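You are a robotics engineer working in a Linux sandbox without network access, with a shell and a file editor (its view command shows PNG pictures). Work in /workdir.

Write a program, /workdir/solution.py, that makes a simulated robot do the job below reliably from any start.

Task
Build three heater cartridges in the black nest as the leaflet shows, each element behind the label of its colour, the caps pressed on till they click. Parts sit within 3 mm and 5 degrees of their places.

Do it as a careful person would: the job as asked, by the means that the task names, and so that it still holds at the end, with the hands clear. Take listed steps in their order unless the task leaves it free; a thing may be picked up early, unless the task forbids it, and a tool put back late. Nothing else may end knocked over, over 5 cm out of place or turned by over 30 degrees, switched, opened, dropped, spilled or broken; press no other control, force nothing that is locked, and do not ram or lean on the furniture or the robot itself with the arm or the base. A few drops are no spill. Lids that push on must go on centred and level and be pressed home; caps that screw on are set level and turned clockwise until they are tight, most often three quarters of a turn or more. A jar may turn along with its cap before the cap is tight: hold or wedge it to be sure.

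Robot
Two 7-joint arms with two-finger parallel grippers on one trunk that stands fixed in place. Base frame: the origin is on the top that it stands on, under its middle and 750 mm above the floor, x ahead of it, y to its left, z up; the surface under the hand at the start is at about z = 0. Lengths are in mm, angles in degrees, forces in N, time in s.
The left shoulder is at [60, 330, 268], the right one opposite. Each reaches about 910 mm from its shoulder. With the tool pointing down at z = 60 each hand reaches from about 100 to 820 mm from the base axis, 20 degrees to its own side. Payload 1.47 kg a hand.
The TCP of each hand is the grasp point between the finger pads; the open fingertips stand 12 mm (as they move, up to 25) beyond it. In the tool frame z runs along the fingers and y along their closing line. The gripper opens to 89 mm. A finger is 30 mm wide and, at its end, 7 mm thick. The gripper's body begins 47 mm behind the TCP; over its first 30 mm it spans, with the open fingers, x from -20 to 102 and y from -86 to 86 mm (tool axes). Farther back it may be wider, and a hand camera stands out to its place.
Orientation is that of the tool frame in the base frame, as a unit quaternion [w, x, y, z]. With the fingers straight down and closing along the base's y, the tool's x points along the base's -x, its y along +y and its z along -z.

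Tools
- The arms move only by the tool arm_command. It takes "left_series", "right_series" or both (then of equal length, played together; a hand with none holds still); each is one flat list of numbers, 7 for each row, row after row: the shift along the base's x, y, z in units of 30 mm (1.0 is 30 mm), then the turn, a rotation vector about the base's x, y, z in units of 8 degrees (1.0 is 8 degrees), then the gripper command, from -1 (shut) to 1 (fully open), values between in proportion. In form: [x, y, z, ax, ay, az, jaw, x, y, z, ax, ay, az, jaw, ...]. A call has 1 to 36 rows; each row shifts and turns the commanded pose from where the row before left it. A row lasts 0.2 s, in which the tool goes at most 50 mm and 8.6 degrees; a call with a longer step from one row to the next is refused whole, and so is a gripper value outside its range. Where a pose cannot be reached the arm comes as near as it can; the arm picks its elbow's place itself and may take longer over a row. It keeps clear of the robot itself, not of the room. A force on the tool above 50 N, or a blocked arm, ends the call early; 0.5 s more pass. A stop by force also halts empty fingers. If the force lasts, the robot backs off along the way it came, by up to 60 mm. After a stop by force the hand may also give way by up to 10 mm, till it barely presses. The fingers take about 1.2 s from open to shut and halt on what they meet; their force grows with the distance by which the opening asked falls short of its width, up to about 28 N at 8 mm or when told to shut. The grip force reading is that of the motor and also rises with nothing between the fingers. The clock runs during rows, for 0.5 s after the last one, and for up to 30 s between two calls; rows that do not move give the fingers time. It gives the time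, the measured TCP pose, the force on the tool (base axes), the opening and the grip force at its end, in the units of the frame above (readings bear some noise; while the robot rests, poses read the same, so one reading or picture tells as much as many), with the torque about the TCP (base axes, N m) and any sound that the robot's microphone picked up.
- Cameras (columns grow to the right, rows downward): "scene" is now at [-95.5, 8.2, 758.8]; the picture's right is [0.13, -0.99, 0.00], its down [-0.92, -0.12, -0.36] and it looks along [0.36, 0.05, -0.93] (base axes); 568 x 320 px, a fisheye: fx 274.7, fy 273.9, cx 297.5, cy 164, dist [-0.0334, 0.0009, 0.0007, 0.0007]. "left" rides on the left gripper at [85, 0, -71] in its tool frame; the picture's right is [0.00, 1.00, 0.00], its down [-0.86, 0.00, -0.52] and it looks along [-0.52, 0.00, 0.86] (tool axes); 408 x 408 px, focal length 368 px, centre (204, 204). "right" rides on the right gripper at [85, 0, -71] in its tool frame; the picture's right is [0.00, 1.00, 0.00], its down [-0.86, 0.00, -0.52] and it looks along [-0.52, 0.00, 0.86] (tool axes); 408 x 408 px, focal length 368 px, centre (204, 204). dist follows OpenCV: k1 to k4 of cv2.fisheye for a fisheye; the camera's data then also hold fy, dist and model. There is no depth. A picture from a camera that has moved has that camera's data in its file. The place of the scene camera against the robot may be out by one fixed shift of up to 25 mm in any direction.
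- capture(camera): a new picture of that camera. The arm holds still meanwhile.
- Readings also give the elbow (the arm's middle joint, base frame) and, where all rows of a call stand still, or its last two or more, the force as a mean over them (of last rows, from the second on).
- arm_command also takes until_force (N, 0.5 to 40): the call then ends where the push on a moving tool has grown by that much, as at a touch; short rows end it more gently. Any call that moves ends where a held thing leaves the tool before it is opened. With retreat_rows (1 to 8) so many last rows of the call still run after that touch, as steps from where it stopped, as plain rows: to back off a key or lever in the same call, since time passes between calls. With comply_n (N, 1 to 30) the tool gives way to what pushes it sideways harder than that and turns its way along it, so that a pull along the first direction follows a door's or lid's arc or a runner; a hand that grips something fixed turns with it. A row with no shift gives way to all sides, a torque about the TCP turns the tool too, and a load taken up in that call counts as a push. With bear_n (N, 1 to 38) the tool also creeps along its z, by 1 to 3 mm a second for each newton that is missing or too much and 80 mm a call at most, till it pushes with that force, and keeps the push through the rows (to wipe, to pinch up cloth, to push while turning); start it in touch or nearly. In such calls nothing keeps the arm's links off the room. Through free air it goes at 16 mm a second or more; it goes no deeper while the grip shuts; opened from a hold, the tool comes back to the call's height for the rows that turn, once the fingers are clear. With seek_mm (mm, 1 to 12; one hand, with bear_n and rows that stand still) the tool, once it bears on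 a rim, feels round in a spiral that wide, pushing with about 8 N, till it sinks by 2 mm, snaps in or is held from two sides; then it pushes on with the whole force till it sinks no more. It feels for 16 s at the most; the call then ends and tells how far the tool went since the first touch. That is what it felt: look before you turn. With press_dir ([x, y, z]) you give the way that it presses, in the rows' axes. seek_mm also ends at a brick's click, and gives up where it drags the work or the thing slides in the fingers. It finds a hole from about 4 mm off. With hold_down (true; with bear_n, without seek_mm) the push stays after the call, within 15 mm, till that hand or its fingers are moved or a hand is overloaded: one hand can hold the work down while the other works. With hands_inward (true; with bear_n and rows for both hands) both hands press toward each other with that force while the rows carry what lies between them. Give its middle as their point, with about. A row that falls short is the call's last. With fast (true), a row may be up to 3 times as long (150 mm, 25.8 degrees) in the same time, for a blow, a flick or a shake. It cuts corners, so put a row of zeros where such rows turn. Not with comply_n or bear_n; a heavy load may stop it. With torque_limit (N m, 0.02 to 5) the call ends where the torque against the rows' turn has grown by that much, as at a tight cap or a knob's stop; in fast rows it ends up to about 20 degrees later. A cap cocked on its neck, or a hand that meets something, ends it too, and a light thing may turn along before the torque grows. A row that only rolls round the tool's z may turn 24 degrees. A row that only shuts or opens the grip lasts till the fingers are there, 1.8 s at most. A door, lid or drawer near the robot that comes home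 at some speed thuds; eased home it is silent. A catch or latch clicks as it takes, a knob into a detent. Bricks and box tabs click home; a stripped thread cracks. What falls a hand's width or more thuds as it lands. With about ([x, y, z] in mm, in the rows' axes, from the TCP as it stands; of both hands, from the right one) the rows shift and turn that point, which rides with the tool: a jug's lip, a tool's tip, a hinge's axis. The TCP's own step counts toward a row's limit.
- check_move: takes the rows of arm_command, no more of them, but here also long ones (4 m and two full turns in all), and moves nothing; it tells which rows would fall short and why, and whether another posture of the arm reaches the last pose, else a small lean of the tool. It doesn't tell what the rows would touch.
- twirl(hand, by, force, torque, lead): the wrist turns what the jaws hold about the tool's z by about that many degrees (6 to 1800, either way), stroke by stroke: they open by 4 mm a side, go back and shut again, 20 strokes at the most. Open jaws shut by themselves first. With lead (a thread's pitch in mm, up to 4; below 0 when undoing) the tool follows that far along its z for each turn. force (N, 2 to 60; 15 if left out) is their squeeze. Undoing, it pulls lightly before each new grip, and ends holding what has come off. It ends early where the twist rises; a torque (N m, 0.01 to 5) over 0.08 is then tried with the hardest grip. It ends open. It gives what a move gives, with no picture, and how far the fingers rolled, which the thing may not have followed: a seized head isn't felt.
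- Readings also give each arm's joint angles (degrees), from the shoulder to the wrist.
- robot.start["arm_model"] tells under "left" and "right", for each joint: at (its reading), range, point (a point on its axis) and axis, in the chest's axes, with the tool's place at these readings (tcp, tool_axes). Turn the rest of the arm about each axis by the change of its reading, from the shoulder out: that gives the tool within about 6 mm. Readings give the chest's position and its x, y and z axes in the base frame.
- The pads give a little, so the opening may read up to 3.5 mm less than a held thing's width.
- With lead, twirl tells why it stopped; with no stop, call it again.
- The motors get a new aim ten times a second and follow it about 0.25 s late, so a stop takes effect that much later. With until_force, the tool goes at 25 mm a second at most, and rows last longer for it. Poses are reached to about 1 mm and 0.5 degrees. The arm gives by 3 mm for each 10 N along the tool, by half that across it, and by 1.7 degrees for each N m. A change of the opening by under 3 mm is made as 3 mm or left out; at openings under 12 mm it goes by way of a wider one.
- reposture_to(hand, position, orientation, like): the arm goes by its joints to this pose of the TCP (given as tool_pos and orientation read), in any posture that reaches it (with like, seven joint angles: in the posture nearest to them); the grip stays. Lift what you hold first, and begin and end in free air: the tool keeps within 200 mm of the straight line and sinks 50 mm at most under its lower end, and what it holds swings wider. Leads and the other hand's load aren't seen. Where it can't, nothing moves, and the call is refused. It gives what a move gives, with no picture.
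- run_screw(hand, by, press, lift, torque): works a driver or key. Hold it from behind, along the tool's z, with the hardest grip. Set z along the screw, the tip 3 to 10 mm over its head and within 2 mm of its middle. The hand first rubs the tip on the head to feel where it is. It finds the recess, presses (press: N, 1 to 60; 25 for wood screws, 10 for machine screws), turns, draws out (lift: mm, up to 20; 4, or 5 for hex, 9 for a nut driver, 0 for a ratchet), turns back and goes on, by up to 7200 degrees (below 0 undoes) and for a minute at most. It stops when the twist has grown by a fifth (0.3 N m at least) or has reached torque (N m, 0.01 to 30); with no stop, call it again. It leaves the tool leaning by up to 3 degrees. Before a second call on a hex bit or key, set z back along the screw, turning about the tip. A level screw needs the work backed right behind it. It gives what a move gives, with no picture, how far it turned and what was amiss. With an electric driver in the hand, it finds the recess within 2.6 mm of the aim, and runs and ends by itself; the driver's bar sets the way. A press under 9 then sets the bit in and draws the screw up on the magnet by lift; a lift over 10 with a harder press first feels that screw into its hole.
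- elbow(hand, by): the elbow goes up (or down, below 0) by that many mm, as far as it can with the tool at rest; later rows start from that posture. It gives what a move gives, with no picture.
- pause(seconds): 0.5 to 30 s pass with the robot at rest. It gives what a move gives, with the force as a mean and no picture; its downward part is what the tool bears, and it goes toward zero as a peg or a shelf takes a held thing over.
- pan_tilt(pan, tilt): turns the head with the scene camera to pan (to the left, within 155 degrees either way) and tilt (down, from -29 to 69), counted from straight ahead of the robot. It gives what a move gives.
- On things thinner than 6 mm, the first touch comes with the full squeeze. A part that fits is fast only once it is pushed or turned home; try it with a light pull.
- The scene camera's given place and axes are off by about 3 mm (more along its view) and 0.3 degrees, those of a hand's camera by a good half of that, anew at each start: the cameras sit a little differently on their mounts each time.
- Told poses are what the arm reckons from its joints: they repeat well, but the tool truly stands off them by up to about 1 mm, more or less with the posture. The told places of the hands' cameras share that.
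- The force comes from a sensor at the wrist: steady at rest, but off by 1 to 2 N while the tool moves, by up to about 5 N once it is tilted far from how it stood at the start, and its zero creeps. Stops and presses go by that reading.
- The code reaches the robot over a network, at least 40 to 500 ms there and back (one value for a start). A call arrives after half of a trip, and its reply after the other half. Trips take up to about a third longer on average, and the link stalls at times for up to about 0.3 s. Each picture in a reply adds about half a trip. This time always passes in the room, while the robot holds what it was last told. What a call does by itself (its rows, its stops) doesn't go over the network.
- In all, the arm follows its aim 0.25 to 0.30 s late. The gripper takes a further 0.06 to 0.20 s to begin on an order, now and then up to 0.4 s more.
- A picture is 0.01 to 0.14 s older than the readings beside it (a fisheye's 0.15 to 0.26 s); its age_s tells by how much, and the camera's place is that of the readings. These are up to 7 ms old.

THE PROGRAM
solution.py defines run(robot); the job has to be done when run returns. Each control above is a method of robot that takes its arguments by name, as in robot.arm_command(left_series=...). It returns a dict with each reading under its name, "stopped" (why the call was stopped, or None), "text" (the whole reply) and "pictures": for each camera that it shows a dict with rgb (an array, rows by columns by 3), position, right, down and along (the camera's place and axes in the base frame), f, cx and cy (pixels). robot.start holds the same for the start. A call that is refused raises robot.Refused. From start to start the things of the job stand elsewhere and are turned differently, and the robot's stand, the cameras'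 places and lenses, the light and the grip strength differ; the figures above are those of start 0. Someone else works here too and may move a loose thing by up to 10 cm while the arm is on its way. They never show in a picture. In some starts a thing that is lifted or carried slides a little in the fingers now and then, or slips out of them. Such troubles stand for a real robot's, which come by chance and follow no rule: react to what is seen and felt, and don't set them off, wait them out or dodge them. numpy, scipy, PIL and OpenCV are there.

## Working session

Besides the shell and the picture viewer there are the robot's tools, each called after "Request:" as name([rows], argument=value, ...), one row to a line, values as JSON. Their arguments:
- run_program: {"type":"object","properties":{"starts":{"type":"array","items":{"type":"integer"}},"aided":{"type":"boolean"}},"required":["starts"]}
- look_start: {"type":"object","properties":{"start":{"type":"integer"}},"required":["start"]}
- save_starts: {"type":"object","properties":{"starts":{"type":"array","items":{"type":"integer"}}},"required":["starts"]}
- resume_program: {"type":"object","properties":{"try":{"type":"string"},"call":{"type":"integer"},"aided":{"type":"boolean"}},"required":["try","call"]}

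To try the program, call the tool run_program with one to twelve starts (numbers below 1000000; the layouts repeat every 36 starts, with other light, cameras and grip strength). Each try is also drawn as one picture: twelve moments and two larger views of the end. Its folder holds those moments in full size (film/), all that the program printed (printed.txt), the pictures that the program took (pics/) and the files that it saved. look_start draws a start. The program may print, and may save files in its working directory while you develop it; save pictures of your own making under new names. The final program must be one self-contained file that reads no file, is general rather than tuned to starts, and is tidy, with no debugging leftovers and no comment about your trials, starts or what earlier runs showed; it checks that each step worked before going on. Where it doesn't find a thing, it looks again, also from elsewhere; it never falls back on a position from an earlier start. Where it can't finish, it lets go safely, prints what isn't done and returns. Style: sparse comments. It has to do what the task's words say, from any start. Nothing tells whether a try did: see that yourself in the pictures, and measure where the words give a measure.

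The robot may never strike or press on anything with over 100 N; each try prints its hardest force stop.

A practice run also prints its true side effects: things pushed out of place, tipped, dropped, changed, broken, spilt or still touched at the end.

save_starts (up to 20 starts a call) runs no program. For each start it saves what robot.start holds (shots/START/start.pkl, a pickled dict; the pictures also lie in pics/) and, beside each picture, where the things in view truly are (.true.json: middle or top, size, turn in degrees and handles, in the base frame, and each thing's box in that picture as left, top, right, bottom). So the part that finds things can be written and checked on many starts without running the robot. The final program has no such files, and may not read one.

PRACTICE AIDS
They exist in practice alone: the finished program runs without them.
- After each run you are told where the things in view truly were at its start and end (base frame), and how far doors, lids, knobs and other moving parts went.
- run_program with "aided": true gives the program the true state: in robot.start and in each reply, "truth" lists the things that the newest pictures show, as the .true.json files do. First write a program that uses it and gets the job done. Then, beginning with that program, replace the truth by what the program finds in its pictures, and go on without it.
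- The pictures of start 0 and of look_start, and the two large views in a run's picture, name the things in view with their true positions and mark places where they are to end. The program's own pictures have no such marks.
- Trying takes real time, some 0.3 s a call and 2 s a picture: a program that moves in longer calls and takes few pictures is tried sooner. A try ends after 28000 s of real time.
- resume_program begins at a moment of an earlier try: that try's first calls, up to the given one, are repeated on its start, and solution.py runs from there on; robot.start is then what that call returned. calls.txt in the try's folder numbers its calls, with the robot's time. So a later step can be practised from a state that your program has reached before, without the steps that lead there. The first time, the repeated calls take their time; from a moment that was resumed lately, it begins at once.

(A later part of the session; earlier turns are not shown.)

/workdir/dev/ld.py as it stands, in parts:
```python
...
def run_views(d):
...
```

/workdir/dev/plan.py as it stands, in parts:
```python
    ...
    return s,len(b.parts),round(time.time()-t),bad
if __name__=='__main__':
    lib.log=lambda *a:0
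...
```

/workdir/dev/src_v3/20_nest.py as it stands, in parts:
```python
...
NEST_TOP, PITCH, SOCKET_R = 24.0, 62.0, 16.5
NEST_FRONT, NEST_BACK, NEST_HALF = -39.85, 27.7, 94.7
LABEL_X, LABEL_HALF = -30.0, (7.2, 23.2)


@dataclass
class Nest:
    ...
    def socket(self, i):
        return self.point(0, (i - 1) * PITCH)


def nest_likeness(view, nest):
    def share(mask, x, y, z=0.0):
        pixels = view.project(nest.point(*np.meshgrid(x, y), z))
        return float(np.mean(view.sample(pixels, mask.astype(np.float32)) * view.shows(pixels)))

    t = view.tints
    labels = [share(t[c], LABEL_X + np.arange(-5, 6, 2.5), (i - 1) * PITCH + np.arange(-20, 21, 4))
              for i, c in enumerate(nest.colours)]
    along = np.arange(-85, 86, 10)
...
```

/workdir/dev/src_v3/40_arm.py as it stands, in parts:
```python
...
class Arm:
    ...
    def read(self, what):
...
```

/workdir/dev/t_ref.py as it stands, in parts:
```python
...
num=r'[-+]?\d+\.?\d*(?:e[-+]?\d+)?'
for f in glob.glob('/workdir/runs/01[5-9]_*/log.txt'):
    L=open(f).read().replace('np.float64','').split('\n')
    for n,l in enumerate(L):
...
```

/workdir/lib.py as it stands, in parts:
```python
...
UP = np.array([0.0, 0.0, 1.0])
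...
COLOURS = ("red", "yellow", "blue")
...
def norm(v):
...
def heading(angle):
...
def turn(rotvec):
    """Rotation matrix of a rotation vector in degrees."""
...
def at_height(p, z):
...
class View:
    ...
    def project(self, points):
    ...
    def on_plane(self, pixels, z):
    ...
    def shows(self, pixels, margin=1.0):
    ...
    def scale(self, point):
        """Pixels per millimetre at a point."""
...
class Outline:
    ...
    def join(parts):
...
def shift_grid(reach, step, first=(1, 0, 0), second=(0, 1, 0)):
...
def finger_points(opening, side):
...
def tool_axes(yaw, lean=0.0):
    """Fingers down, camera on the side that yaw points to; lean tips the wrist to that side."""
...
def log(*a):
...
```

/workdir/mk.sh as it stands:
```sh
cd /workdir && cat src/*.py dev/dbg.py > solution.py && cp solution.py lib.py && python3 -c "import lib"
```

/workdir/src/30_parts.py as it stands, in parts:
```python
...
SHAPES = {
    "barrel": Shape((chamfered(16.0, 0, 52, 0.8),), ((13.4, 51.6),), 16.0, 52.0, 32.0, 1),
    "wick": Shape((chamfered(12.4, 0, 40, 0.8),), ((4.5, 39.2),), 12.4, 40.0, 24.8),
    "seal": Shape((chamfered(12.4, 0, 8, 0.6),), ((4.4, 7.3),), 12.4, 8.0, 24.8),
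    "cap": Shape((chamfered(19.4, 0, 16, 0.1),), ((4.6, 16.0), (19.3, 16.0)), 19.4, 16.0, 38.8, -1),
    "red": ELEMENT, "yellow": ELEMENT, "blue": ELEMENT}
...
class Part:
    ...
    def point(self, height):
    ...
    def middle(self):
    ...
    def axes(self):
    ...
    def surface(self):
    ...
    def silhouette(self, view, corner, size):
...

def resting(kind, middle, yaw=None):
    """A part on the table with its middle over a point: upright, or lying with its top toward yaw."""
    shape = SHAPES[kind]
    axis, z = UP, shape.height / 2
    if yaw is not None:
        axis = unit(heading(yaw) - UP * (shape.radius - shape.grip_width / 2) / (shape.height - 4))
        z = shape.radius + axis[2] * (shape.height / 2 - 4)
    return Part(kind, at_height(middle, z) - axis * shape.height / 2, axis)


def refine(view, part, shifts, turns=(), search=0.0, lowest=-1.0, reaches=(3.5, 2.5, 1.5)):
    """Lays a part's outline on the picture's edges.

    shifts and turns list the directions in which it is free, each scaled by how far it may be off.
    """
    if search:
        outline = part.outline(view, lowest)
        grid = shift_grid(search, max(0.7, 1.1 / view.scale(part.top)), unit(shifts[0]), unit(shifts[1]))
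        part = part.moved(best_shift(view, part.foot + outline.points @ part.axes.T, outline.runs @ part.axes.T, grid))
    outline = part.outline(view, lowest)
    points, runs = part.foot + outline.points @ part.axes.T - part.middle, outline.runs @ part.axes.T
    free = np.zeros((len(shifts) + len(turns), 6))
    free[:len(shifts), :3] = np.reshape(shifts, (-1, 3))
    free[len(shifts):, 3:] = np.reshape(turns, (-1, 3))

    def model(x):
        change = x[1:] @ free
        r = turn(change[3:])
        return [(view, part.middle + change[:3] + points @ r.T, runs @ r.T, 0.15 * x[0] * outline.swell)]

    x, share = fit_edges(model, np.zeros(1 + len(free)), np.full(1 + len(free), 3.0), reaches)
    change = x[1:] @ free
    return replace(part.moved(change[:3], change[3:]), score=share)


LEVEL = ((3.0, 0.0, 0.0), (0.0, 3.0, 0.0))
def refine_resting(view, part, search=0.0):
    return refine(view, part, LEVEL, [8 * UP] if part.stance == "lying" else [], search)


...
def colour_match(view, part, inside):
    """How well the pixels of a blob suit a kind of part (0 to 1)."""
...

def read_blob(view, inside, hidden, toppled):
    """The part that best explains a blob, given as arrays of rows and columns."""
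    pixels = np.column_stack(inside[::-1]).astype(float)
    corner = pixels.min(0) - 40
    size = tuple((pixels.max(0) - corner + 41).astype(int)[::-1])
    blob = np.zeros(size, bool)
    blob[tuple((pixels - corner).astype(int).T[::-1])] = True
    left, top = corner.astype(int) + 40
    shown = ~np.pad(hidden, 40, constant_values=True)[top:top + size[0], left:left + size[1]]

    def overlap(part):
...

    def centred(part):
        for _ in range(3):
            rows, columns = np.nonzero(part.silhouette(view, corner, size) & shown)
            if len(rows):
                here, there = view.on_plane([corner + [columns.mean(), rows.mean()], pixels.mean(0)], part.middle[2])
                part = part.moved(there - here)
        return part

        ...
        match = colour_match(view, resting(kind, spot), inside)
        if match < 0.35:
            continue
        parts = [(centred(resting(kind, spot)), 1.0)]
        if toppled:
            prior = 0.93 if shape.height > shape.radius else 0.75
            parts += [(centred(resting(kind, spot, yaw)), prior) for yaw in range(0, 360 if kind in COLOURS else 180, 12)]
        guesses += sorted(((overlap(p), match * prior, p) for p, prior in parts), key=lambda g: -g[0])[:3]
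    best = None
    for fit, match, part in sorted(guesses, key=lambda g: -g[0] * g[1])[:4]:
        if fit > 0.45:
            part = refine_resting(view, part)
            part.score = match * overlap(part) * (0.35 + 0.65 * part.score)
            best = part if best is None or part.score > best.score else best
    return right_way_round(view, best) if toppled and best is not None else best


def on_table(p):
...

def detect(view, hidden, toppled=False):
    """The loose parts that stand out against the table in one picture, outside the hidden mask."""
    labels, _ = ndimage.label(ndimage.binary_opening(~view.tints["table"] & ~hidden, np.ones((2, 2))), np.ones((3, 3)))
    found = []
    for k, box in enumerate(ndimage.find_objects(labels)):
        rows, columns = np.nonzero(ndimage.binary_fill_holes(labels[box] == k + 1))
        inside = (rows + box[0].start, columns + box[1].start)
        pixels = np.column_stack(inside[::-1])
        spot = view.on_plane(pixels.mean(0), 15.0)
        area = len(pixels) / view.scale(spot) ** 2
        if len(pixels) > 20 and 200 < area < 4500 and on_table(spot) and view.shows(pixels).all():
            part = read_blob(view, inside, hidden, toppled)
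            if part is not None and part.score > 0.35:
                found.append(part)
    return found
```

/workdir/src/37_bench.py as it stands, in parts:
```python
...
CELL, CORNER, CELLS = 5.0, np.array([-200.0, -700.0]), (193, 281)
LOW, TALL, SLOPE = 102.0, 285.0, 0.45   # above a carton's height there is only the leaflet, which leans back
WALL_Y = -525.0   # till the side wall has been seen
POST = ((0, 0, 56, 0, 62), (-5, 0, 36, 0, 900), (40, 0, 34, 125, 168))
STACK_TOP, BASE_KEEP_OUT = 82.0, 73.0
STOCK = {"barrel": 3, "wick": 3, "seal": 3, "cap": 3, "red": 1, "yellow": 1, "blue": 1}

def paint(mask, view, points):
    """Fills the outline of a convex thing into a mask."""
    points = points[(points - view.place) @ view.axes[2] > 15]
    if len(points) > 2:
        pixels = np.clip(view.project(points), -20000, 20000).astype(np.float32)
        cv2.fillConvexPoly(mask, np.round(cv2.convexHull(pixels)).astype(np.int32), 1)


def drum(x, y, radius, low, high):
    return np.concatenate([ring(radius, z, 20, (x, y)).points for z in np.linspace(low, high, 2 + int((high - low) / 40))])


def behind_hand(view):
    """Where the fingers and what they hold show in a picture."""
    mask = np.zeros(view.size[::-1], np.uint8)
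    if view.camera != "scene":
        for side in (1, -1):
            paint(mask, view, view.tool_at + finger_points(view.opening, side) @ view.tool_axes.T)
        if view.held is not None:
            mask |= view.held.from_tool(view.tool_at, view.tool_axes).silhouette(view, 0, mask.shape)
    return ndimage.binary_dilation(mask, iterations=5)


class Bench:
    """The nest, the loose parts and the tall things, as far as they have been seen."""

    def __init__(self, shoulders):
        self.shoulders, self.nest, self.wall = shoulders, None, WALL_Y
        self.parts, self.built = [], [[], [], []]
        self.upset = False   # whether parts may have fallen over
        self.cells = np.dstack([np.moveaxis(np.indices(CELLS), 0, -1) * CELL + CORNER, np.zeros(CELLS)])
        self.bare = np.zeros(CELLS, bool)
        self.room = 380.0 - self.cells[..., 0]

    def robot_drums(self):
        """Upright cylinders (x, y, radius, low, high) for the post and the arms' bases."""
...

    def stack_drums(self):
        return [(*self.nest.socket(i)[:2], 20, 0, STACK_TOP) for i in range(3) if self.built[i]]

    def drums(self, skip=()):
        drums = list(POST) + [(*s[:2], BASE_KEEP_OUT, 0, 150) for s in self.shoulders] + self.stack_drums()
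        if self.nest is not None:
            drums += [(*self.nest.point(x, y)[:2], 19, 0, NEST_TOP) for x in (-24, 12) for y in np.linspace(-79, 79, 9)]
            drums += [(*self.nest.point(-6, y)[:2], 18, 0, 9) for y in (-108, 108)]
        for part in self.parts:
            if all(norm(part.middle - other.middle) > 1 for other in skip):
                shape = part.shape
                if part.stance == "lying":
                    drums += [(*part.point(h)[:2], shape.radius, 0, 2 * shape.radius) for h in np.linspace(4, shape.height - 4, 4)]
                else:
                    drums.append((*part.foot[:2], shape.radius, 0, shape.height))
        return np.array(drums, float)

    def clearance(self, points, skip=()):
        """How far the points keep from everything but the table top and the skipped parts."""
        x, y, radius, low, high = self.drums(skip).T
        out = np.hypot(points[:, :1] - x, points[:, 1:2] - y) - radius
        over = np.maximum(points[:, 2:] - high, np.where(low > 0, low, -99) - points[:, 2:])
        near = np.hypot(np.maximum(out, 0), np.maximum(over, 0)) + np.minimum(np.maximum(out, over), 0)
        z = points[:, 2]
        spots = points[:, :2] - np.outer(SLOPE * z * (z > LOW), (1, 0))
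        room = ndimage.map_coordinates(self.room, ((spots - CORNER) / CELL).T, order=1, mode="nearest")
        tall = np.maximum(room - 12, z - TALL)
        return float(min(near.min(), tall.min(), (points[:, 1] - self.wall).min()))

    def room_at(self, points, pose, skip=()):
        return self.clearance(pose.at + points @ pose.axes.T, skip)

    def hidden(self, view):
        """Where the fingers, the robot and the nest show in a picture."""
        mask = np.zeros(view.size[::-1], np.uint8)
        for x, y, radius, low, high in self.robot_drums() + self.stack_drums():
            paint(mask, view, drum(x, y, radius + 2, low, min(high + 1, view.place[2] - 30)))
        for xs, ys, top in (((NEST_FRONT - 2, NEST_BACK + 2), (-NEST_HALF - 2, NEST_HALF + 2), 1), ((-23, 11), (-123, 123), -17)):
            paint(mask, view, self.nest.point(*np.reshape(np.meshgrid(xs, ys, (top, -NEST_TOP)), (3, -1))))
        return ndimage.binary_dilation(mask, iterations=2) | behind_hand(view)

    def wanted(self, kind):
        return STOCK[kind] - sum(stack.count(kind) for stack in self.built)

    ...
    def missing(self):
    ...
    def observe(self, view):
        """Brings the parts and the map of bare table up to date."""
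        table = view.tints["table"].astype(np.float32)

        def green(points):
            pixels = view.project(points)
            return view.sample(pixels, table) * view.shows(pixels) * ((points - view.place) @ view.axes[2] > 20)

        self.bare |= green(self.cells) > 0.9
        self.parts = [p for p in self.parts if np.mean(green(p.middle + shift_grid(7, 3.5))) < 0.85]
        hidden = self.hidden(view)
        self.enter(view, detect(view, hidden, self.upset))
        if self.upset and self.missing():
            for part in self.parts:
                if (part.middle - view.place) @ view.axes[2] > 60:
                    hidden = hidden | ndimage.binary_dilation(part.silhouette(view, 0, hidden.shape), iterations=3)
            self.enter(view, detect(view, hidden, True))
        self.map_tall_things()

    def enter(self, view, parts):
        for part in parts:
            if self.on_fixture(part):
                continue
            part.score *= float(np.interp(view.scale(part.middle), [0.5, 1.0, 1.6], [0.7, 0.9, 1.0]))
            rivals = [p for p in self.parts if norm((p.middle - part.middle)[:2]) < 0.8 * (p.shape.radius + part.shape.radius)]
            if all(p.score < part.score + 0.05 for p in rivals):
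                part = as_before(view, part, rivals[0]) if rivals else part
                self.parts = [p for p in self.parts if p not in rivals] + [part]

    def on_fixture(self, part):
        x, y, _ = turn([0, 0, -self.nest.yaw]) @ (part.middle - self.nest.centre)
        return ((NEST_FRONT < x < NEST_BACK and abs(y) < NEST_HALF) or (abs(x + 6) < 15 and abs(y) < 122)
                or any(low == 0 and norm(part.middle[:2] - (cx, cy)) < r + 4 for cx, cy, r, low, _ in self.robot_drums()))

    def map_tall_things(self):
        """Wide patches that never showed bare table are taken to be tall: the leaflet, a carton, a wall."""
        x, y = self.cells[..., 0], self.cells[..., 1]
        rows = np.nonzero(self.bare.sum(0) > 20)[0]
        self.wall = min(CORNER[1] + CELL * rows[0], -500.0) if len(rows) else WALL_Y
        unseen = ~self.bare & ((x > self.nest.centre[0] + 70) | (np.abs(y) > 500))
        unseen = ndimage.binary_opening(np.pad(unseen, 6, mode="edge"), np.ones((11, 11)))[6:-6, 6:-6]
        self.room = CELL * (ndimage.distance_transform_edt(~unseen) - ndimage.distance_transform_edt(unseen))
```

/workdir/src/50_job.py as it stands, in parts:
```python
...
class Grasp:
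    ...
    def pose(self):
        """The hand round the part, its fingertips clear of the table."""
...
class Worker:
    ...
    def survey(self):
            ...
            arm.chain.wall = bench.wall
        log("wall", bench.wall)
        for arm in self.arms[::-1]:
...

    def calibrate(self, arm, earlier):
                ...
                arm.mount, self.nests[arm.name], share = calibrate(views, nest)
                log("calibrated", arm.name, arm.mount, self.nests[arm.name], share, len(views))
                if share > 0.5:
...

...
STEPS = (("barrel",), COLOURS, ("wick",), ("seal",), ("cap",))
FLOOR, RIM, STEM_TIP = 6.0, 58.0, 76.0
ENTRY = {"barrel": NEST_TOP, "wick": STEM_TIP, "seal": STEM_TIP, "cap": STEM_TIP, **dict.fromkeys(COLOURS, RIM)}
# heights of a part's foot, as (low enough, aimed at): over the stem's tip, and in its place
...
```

```bash
cd /workdir && cp -r src dev/src_v4 && python3 - <<'EOF'
def sub(f,a,b,n=1):
    s=open(f).read(); assert s.count(a)>=1,(f,a); open(f,'w').write(s.replace(a,b,n))
def between(f,a,b,new):
    s=open(f).read(); i=s.index(a); k=s.index(b,i) if b else len(s); open(f,'w').write(s[:i]+new+s[k:])
N='src/20_nest.py'; P='src/30_parts.py'; B='src/37_bench.py'; J='src/50_job.py'; A='src/40_arm.py'
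sub(N,'''LABEL_X, LABEL_HALF = -30.0, (7.2, 23.2)
''','''LABEL_X, LABEL_HALF = -30.0, (7.2, 23.2)
FLOOR, RIM, STEM_TIP = 6.0, 58.0, 76.0   # heights of a socket's floor, a barrel's rim, an element's tip
''')
sub(J,'FLOOR, RIM, STEM_TIP = 6.0, 58.0, 76.0\n','')
sub(N,'''        return self.point(0, (i - 1) * PITCH)
''','''        return self.point(0, (i - 1) * PITCH)

    def box(self, xs, ys, zs):
        return self.point(*np.reshape(np.meshgrid(xs, ys, zs), (3, -1)))

    def beside(self, points):
        """How far points lie outside the block, seen from above; below zero over it."""
        local = (points - self.point((NEST_FRONT + NEST_BACK) / 2, 0)) @ turn([0, 0, self.yaw])
        out = np.abs(local[..., :2]) - ((NEST_BACK - NEST_FRONT) / 2, NEST_HALF)
        return np.linalg.norm(np.maximum(out, 0), axis=-1) + np.minimum(out.max(-1), 0)
''')
between(P,'def resting(','def refine(','''def level_ground(points):
    return np.zeros(np.shape(points)[:-1])


def resting(kind, middle, yaw=None, ground=level_ground):
    """A part at rest with its middle over a point: upright, or lying with its top toward yaw."""
    shape = SHAPES[kind]
    if yaw is None:
        return Part(kind, at_height(middle, ground(middle)), UP)
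    s = np.linspace(2, shape.height - 2, 16) - shape.height / 2
    radius = np.where(s == s[0], shape.radius, shape.grip_width / 2)
    i, k = (v.ravel() for v in np.meshgrid(range(6), range(7, 16)))
    cos = 1.0
    for _ in range(2):
        # it lies on the two supports, one each side of its weight, that hold it highest
        z = ground(middle + np.outer(cos * s, heading(yaw))) + cos * radius
        slopes = np.clip((z[k] - z[i]) / (s[k] - s[i]), -0.65, 0.65)
        best = np.argmax(z[i] + slopes * (s[6] - s[i]))
        sin, cos = slopes[best], math.sqrt(1 - slopes[best] ** 2)
    axis = cos * heading(yaw) + sin * UP
    return Part(kind, at_height(middle, z[i[best]] - sin * s[i[best]]) - axis * shape.height / 2, axis)


''')
sub(P,'''    return refine(view, part, LEVEL, [8 * UP] if part.stance == "lying" else [], search)
''','''    turns = [8 * UP, 2 * np.cross(part.axis, UP) * (abs(part.axis[2]) > 0.2)] if part.stance == "lying" else []
    return refine(view, part, LEVEL, turns, search)
''')
sub(P,'def read_blob(view, inside, hidden, toppled):','def read_blob(view, inside, hidden, ground):')
sub(P,'''    """The part that best explains a blob, given as arrays of rows and columns."""''','''    """The part that best explains a blob, given as rows and columns; upright unless the ground is given."""''')
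between(P,'    def centred(part):','    best = None','''    def centred(kind, z, yaw, ground):
        part = resting(kind, view.on_plane(pixels.mean(0), z), yaw, ground)
        for _ in range(3):
            rows, columns = np.nonzero(part.silhouette(view, corner, size) & shown)
            if len(rows):
                here, there = view.on_plane([corner + [columns.mean(), rows.mean()], pixels.mean(0)], part.middle[2])
                part = resting(kind, part.middle + there - here, yaw, ground)
        return part

    spot, levels, guesses = view.on_plane(pixels.mean(0), NEST_TOP), [(0.0, level_ground, 1.0)], []
    if ground is not None and ground(spot + shift_grid(50, 10)).any():
        levels += [(z, ground, 0.95) for z in (0.0, NEST_TOP, RIM)]
    for kind, shape in SHAPES.items():
        match = colour_match(view, resting(kind, spot), inside)
        stances = [(None, 1.0)]
        if ground is not None:
            prior = 0.93 if shape.height > shape.radius else 0.75
            stances += [(yaw, prior) for yaw in range(0, 360 if kind in COLOURS else 180, 12)]
        for z, support, likely in levels if match > 0.35 else []:
            parts = [(centred(kind, z + shape.height / 3, yaw, support), prior) for yaw, prior in stances[:1 if z == RIM else None]]
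            if ground is not None:
                parts = [(p, prior) for p, prior in parts if p.middle[2] > ground(p.middle)]
            guesses += sorted(((overlap(p), match * prior * likely, p) for p, prior in parts), key=lambda g: -g[0])[:3]
''')
sub(P,"key=lambda g: -g[0] * g[1])[:4]:","key=lambda g: -g[0] * g[1])[:3 + len(levels)]:")
sub(P,"if toppled and best is not None else best","if ground is not None and best is not None else best")
between(P,'def detect(',None,'''def detect(view, background, hidden, ground=None):
    """The loose parts that stand out against the background in one picture, outside the hidden mask."""
    standing_out = ndimage.binary_opening(~background & ~hidden, np.ones((2, 2)))
    bridges = cv2.morphologyEx(standing_out.astype(np.uint8), cv2.MORPH_CLOSE, np.ones((15, 15))) & hidden
    labels, _ = ndimage.label(standing_out | (bridges > 0) & (ground is not None), np.ones((3, 3)))
    found = []
    for k, box in enumerate(ndimage.find_objects(labels)):
        rows, columns = np.nonzero(ndimage.binary_fill_holes(labels[box] == k + 1) & ~hidden[box])
        inside = (rows + box[0].start, columns + box[1].start)
        pixels = np.column_stack(inside[::-1])
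        if len(pixels) > 20 and view.shows(pixels).all():
            spot = view.on_plane(pixels.mean(0), 15.0)
            if 200 < len(pixels) / view.scale(spot) ** 2 < 4500 and on_table(spot):
                found.append(read_blob(view, inside, hidden, ground))
    return [part for part in found if part is not None and part.score > 0.35]


''')
sub(B,'''WALL_Y = -525.0   # till the side wall has been seen''','''WALL_Y, BACK_X = -525.0, 600.0   # till the side and back walls have been seen''')
sub(B,'STACK_TOP, BASE_KEEP_OUT = 82.0, 73.0','BASE_KEEP_OUT = 73.0')
sub(B,'self.shoulders, self.nest, self.wall = shoulders, None, WALL_Y','self.shoulders, self.nest, self.wall, self.back = shoulders, None, WALL_Y, BACK_X')
between(B,'    def stack_drums(self):','    def wanted(self','''    def stack_drums(self):
        layers = ((17, 0, RIM + 0.5), (5.5, RIM, STEM_TIP + 1), (17, 0, RIM), (13, RIM, 63), (20.4, 50, 67.5))
        return [(*self.nest.socket(i)[:2], *layer) for i in range(3) for layer in layers[:len(self.built[i])]]

    def ground(self, points):
        """The height at which things come to rest."""
        z = NEST_TOP * (self.nest.beside(points) < 0)
        for i in range(3):
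            apart = np.linalg.norm((points - self.nest.socket(i))[..., :2], axis=-1)
            z = np.where(apart < 16, RIM, z) if self.built[i] else np.where(apart < 4, FLOOR, z)
        return z

    def drums(self, skip=()):
        drums = list(POST) + [(*s[:2], BASE_KEEP_OUT, 0, 150) for s in self.shoulders] + self.stack_drums()
        if self.nest is not None:
            drums += [(*self.nest.point(-6, y)[:2], 18, 0, 9) for y in (-108, 108)]
        for part in self.parts:
            if all(norm(part.middle - other.middle) > 1 for other in skip):
                radius, height = part.shape.radius, part.shape.height
                if part.stance == "lying":
                    drums += [(x, y, radius, 0, z + radius) for x, y, z in map(part.point, np.linspace(4, height - 4, 4))]
                else:
                    drums.append((*part.foot[:2], radius, 0, part.middle[2] + height / 2))
        return np.array(drums, float)

    def clearance(self, points, skip=()):
        """How far the points keep from everything but the table top and the skipped parts."""
        def distance(out, over):
            return (np.hypot(np.maximum(out, 0), np.maximum(over, 0)) + np.minimum(np.maximum(out, over), 0)).min()

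        x, y, radius, low, high = self.drums(skip).T
        z = points[:, 2]
        near = distance(np.hypot(points[:, :1] - x, points[:, 1:2] - y) - radius,
                        np.maximum(z[:, None] - high, np.where(low > 0, low, -99) - z[:, None]))
        if self.nest is not None:
            near = min(near, distance(self.nest.beside(points) - 1, z - NEST_TOP))
        spots = points[:, :2] - np.outer(SLOPE * z * (z > LOW), (1, 0))
        room = ndimage.map_coordinates(self.room, ((spots - CORNER) / CELL).T, order=1, mode="nearest")
        tall = np.maximum(room - 12, z - TALL).min()
        return float(min(near, tall, points[:, 1].min() - self.wall, self.back - points[:, 0].max()))

    def room_at(self, points, pose, skip=()):
        return self.clearance(pose.at + points @ pose.axes.T, skip)

    def masks(self, view):
        """The background of a picture, and where the fingers, the robot and the nest's load hide it."""
        nest, t = self.nest, view.tints
        block = painted(view, [nest.box((NEST_FRONT - 2, NEST_BACK + 2), (-NEST_HALF - 2, NEST_HALF + 2), (1, -NEST_TOP)),
                               nest.box((-23, 11), (-123, 123), (-17, -NEST_TOP))])
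        things = [drum(x, y, radius + 2, low, min(high + 1, view.place[2] - 30)) for x, y, radius, low, high in self.robot_drums()]
        things += [drum(*stack) for stack in self.stack_drums()]
        things += [nest.box(LABEL_X + LABEL_HALF[0] * np.array([-1, 1]), y + LABEL_HALF[1] * np.array([-1, 1]), 0)
                   for y in (-PITCH, 0, PITCH)]
        hidden = painted(view, things) | behind_hand(view)
        if not self.upset or np.sum(block & ~hidden) < 500:
            return t["table"], hidden | block
        dark = t["light"] < 1.6 * np.percentile(t["light"][block & ~hidden], 60)
        return t["table"] | (block & dark & ~(t["red"] | t["yellow"] | t["blue"])), hidden

''')
between(B,'def paint(','def drum(','''def painted(view, things, margin=2):
    """A mask of convex things, each given by its points."""
    mask = np.zeros(view.size[::-1], np.uint8)
    for points in things:
        points = points[(points - view.place) @ view.axes[2] > 15]
        if len(points) > 2:
            pixels = np.clip(view.project(points), -20000, 20000).astype(np.float32)
            cv2.fillConvexPoly(mask, np.round(cv2.convexHull(pixels)).astype(np.int32), 1)
    return ndimage.binary_dilation(mask, iterations=margin)


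''')
between(B,'def behind_hand(','class Bench','''def behind_hand(view):
    """Where the fingers and what they hold show in a hand camera's picture."""
    things = [finger_points(view.opening, side) for side in (1, -1)]
    if view.held is not None:
        things += np.split(view.held.surface(), len(view.held.shape.solids))
    return painted(view, [view.tool_at + points @ view.tool_axes.T for points in things], 5)


''')
between(B,'        hidden = self.hidden(view)','    def enter(','''        background, hidden = self.masks(view)
        self.enter(view, detect(view, background, hidden, self.ground if self.upset else None))
        if self.upset and self.missing():
            # parts that touch one another show one by one
            known = [points for p in self.parts for points in np.split(p.surface(), len(p.shape.solids))]
            self.enter(view, detect(view, background, hidden | painted(view, known, 3), self.ground))
        self.map_tall_things()

''')
between(B,'    def on_fixture(','    def map_tall','''    def on_fixture(self, part):
        ears = [(*self.nest.point(-6, y)[:2], 11, 0, 9) for y in (-108, 108)]
        return part.middle[2] < self.ground(part.middle) or any(
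            low == 0 and part.middle[2] < high and norm(part.middle[:2] - (x, y)) < radius + 4
            for x, y, radius, low, high in self.robot_drums() + ears)

''')
sub(B,'''        rows = np.nonzero(self.bare.sum(0) > 20)[0]
        self.wall = min(CORNER[1] + CELL * rows[0], -500.0) if len(rows) else WALL_Y
''','''        if self.bare.sum() > 5000:
            self.wall = min(y[0, self.bare.sum(0) > 20].min(), -500.0)
            self.back = max(x[self.bare.sum(1) > 20, 0].max(), self.nest.centre[0] + 250)
''')
sub(B,"        self.upset = False   # whether parts may have fallen over","        self.upset = False   # whether parts may have fallen")
sub(J,'log("wall", bench.wall)','log("wall", bench.wall, bench.back, bench.nest.centre)')
EOF
sh mk.sh; grep -n "hidden(\|paint(\|STACK_TOP" src/*.py
cd dev; cat > t_up.py <<'EOF'
# replays the views of a run with the bench upset; lists what is detected on or near the nest
from plan import *
import re
lib.log=lambda *a:0
def replay(d):
    L=open(d+'/log.txt').read().replace('np.float64','').split('\n'); V={v.n:v for v in run_views(d)}
    b=lib.Bench([np.array([60,330,268.]),np.array([60,-330,268.])]); nests={}; drop=0
    for l in L:
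        if l.startswith('calibrated'):
            m=re.search(r'array\(\[(.*?)\]\), yaw=\((.*?)\), colours=(\(.*?\))',l)
            b.nest=lib.Nest(np.array(eval('['+m[1]+']')),float(m[2]),eval(m[3]))
        elif l.startswith('BUILT'): b.built[int(l.split()[2])].append(l.split()[1]); drop=0
        elif l.startswith('DROPPED'): drop=3; b.upset=True
        elif l.startswith('PIC') and b.upset: yield V[int(l.split()[1])],b,drop; drop=max(drop-1,0)
def one(d):
    out=[]; t=time.time(); n=0
    for v,b,drop in replay(d):
        if not drop or v.held is not None: continue
        n+=1; bg,h=b.masks(v)
        for p in lib.detect(v,bg,h,b.ground):
            if b.nest.beside(p.middle)<35 and not b.on_fixture(p):
                out.append(f" n{v.n} {p.kind} {p.stance} {p.middle.round()} ax{p.axis[2]:.2f} s{p.score:.2f}")
    return d[-11:]+f' {n} views {time.time()-t:.0f}s\n'+'\n'.join(out)
if __name__=='__main__':
    for r in Pool(2).imap(one,[f'/workdir/runs/019_start{s}' for s in sys.argv[1:]]): print(r,flush=True)
EOF
timeout 560 python3 t_up.py 34 35 1 6 11 28 16 33
```

```text
019_start34 9 views 12s
 n29 wick upright [354.  36.  20.] ax1.00 s0.85
 n31 wick upright [353.  36.  20.] ax1.00 s0.89
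 n43 wick upright [354.  36.  20.] ax1.00 s0.93
 n43 red lying [256. 103.  25.] ax0.53 s0.37
 n45 wick upright [355.  36.  20.] ax1.00 s0.92
 n45 red upright [278. 105.  57.] ax1.00 s0.56
 n92 wick upright [354.  36.  20.] ax1.00 s0.89
 n92 yellow upright [279.  44.  57.] ax1.00 s0.58
 n92 red upright [276. 104.  57.] ax1.00 s0.43
 n93 red upright [278. 103.  57.] ax1.00 s0.42
 n93 wick upright [354.  35.  20.] ax1.00 s0.92
 n94 yellow upright [280.  45.  57.] ax1.00 s0.46
 n94 wick upright [355.  36.  20.] ax1.00 s0.93
019_start35 3 views 3s
 n26 barrel lying [226.  66.  16.] ax0.00 s0.64multiprocessing.pool.RemoteTraceback: 
"""
Traceback (most recent call last):
  File "/workdir/dev/t_up.py", line 19, in one
    n+=1; bg,h=b.masks(v)
               ~~~~~~~^^^
  File "/workdir/lib.py", line 770, in masks
    things = [drum(x, y, radius + 2, low, min(high + 1, view.place[2] - 30)) for x, y, radius, low, high in self.robot_drums()]
              ~~~~^^^^^^^^^^^^^^^^^^^^^^^^^^^^^^^^^^^^^^^^^^^^^^^^^^^^^^^^^^
  File "/workdir/lib.py", line 695, in drum
    return np.concatenate([ring(radius, z, 20, (x, y)).points for z in np.linspace(low, high, 2 + int((high - low) / 40))])
           ~~~~~~~~~~~~~~^^^^^^^^^^^^^^^^^^^^^^^^^^^^^^^^^^^^^^^^^^^^^^^^^^^^^^^^^^^^^^^^^^^^^^^^^^^^^^^^^^^^^^^^^^^^^^^^^^
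ValueError: need at least one array to concatenate
"""

The above exception was the direct cause of the following exception:

Traceback (most recent call last):
  File "/workdir/dev/t_up.py", line 25, in <module>
    for r in Pool(2).imap(one,[f'/workdir/runs/019_start{s}' for s in sys.argv[1:]]): print(r,flush=True)
             ~~~~~~~~~~~~^^^^^^^^^^^^^^^^^^^^^^^^^^^^^^^^^^^^^^^^^^^^^^^^^^^^^^^^^^^
ValueError: need at least one array to concatenate
```

```bash
cd /workdir && sed -i 's|2 + int((high - low) / 40)|2 + int(abs(high - low) / 40)|' src/37_bench.py && sh mk.sh && cd dev && timeout 560 python3 t_up.py 1 6 11 28 16 33 27 30 7 3
```

```text
/019_start1 12 views 12s
 n54 red upright [279.  56.  57.] ax1.00 s0.70
/019_start6 9 views 7s

019_start11 12 views 7s
 n53 yellow lying [158.  38.  26.] ax0.52 s0.37
 n54 yellow lying [144.  51.  19.] ax-0.50 s0.42
 n55 yellow lying [161.  34.  29.] ax0.59 s0.38
 n62 yellow lying [140.  49.  19.] ax-0.52 s0.55
019_start28 9 views 7s
 n21 barrel upright [244. 110.  50.] ax1.00 s0.46
 n22 barrel upright [245. 109.  50.] ax1.00 s0.59
 n23 barrel upright [252. 126.  26.] ax1.00 s0.42
 n106 blue lying [284.  48.   8.] ax-0.13 s0.47
019_start16 12 views 5s
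 n46 yellow lying [340. 156.   8.] ax-0.13 s0.55
019_start33 8 views 5s

019_start27 15 views 10s
 n27 seal upright [358. -17.   4.] ax1.00 s0.86
 n28 seal upright [359. -18.   4.] ax1.00 s0.91
 n29 seal upright [359. -17.   4.] ax1.00 s0.86
 n52 seal upright [358. -17.   4.] ax1.00 s0.89
 n53 seal upright [358. -18.   4.] ax1.00 s0.90
 n54 seal upright [358. -19.   4.] ax1.00 s0.78
 n58 seal upright [358. -17.   4.] ax1.00 s0.89
 n109 cap upright [238. -35.   8.] ax1.00 s0.60
 n110 cap upright [237. -34.   8.] ax1.00 s0.88
019_start30 15 views 8s
 n87 cap inverted [ 241. -151.    8.] ax-1.00 s0.75
 n88 cap inverted [ 241. -151.    8.] ax-1.00 s0.85
/019_start7 6 views 5s
 n26 barrel lying [280.  80.  40.] ax-0.00 s0.45
/019_start3 6 views 4s
```

```bash
cd /workdir; ls; wc -l src/*.py dev/*.py; cat mk.sh; cat src/00_head.py src/10_view.py
```

```text
dev
lib.py
mk.sh
pics
runs
shots
solution.py
src
start0
up.py
v
    63 src/00_head.py
    88 src/10_view.py
   100 src/15_edges.py
    99 src/20_nest.py
   273 src/30_parts.py
    49 src/35_hand.py
   168 src/37_bench.py
   202 src/40_arm.py
   634 src/50_job.py
    31 dev/base.py
    33 dev/c1.py
    27 dev/dbg.py
    16 dev/e1.py
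    17 dev/e2.py
    31 dev/e3.py
    31 dev/e4.py
    37 dev/e5.py
    29 dev/e6.py
     4 dev/fake0.py
    21 dev/kin.py
    51 dev/ld.py
   154 dev/old_arm.py
    12 dev/p1.py
    31 dev/plan.py
    26 dev/r1.py
    17 dev/s28.py
    13 dev/s28b.py
    19 dev/t7.py
     9 dev/t_fail.py
    15 dev/t_held.py
    15 dev/t_held2.py
    10 dev/t_lay.py
    16 dev/t_map.py
    38 dev/t_mouth.py
    14 dev/t_places.py
    28 dev/t_ref.py
    28 dev/t_sink.py
    22 dev/t_tall.py
    25 dev/t_up.py
    37 dev/vis0.py
    16 dev/w1.py
    11 dev/w2.py
    48 dev/x_drop.py
    54 dev/x_topple.py
  2662 total
cd /workdir && cat src/*.py dev/dbg.py > solution.py && cp solution.py lib.py && python3 -c "import lib"
"""Builds three heater cartridges: barrels, elements, wick tubes, seals, caps."""
import copy
import itertools
import math
from dataclasses import dataclass, replace

import cv2
import numpy as np
from scipy import ndimage
from scipy.optimize import least_squares
from scipy.spatial.transform import Rotation

UP = np.array([0.0, 0.0, 1.0])
HANDS = ("left", "right")
COLOURS = ("red", "yellow", "blue")


def unit(v):
    v = np.asarray(v, float)
    return v / (np.linalg.norm(v, axis=-1, keepdims=True) + 1e-12)


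def norm(v):
    return float(np.linalg.norm(v))


def wrap(angle):
    return (angle + 180.0) % 360.0 - 180.0


def heading(angle):
    return np.array([math.cos(math.radians(angle)), math.sin(math.radians(angle)), 0.0])


def bearing(v):
    return math.degrees(math.atan2(v[1], v[0]))


def turn(rotvec):
    """Rotation matrix of a rotation vector in degrees."""
    return cv2.Rodrigues(np.radians(np.asarray(rotvec, float)))[0]


def turn_between(a, b):
    return Rotation.from_matrix(b @ a.T).as_rotvec(degrees=True)


def angle_between(a, b):
    return math.degrees(math.acos(np.clip(unit(a) @ unit(b), -1, 1)))


def at_height(p, z):
    return np.array([p[0], p[1], z], float)


class Trouble(Exception):
    """The job cannot go on."""


class Dropped(Exception):
    """A part has left the fingers."""


# ---------------------------------------------------------------- pictures

class View:
    """A picture together with its camera's geometry."""

    def __init__(self, data, camera):
        self.camera = camera
        self.told_place = np.array(data["position"], float)
        u, _, v = np.linalg.svd(np.array([data["right"], data["down"], data["along"]], float))
        self.told_axes = u @ v
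        self.place, self.axes, self.drift = self.told_place, self.told_axes, np.zeros(3)
        self.focal = np.array([data["f"], data.get("fy", data["f"])], float)
        self.centre = np.array([data["cx"], data["cy"]], float) - 0.5
        self.dist = data.get("dist") if data.get("model") == "fisheye" else None
        self.rgb = np.asarray(data["rgb"])[..., :3].astype(np.float32)
        self.size = np.array(self.rgb.shape[1::-1])
        self.covered = None
        self._tints = None

    def without(self, mask):
        """The same view with the masked pixels taken as out of sight."""
        other = copy.copy(self)
        other.covered = mask.astype(np.float32)
        return other

    def correct(self, mount):
        """Applies a mounting error: shift (mm) and turn (degrees) in the camera's axes."""
        self.place = self.told_place - self.drift + mount[:3] @ self.told_axes
        self.axes = turn(mount[3:]) @ self.told_axes
        return self

    def _bend(self, t):
        k = self.dist
        return t * (1 + k[0] * t ** 2 + k[1] * t ** 4 + k[2] * t ** 6 + k[3] * t ** 8)

    def project(self, points):
        q = (np.asarray(points, float) - self.place) @ self.axes.T
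        if self.dist is None:
            return self.centre + self.focal * q[..., :2] / np.maximum(q[..., 2:], 1.0)
        r = np.linalg.norm(q[..., :2], axis=-1, keepdims=True) + 1e-9
        return self.centre + self.focal * q[..., :2] / r * self._bend(np.arctan2(r, q[..., 2:]))

    def on_plane(self, pixels, z):
        q = (np.asarray(pixels, float) - self.centre) / self.focal
        if self.dist is not None:
            r = np.linalg.norm(q, axis=-1, keepdims=True) + 1e-9
            t = r
            for _ in range(6):
                t = t + r - self._bend(t)
            q = q / r * np.tan(np.minimum(t, 1.5))
        ray = np.concatenate([q, np.ones_like(q[..., :1])], -1) @ self.axes
        return self.place + ray * (z - self.place[2]) / np.minimum(ray[..., 2:], -1e-3)

    def shows(self, pixels, margin=1.0):
        inside = np.all((pixels >= margin) & (pixels <= self.size - 1 - margin), axis=-1)
        return inside if self.covered is None else inside & (self.sample(pixels, self.covered) < 0.01)

    def sample(self, pixels, image=None):
        image = self.rgb if image is None else image
        at = [pixels[..., 1], pixels[..., 0]]
        if image.ndim == 2:
            return ndimage.map_coordinates(image, at, order=1, mode="nearest", output=np.float32)
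        return np.stack([self.sample(pixels, image[..., c]) for c in range(image.shape[2])], -1)

    def scale(self, point):
        """Pixels per millimetre at a point."""
        return self.focal[0] / norm(point - self.place)

    @property
    def tints(self):
        """Masks of the green table top and of the three colours; white-balanced log ratios."""
        if self._tints is None:
            rgb = cv2.GaussianBlur(self.rgb, (0, 0), 0.8) + 6
            gr, gb = np.log(rgb[..., 1] / rgb[..., 0]), np.log(rgb[..., 1] / rgb[..., 2])
            green = (gr > 0.13) & (gr < 0.55) & (gb > -0.12) & (gb < 0.3)
            if green.mean() > 0.05:
                gb = gb - np.clip(np.median(gb[green]) - 0.06, -0.08, 0.08)
                gr = gr - np.clip(np.percentile(gr[green], 70) - 0.29, -0.05, 0.06)
            light = rgb.mean(-1) - 6
            self._tints = {
                "table": (gr > 0.115) & (gb > -0.13) & (gb < 0.3) & (light > 14) & (light < 190),
                "red": (gr < -0.45) & (gb < 0.3),
                "yellow": (gb > 0.6) & (gr < 0.05) & (gr > -0.45),
                "blue": (gb < -0.3) & (gr > 0.1),
                "gr": gr, "gb": gb, "light": light}
        return self._tints
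```

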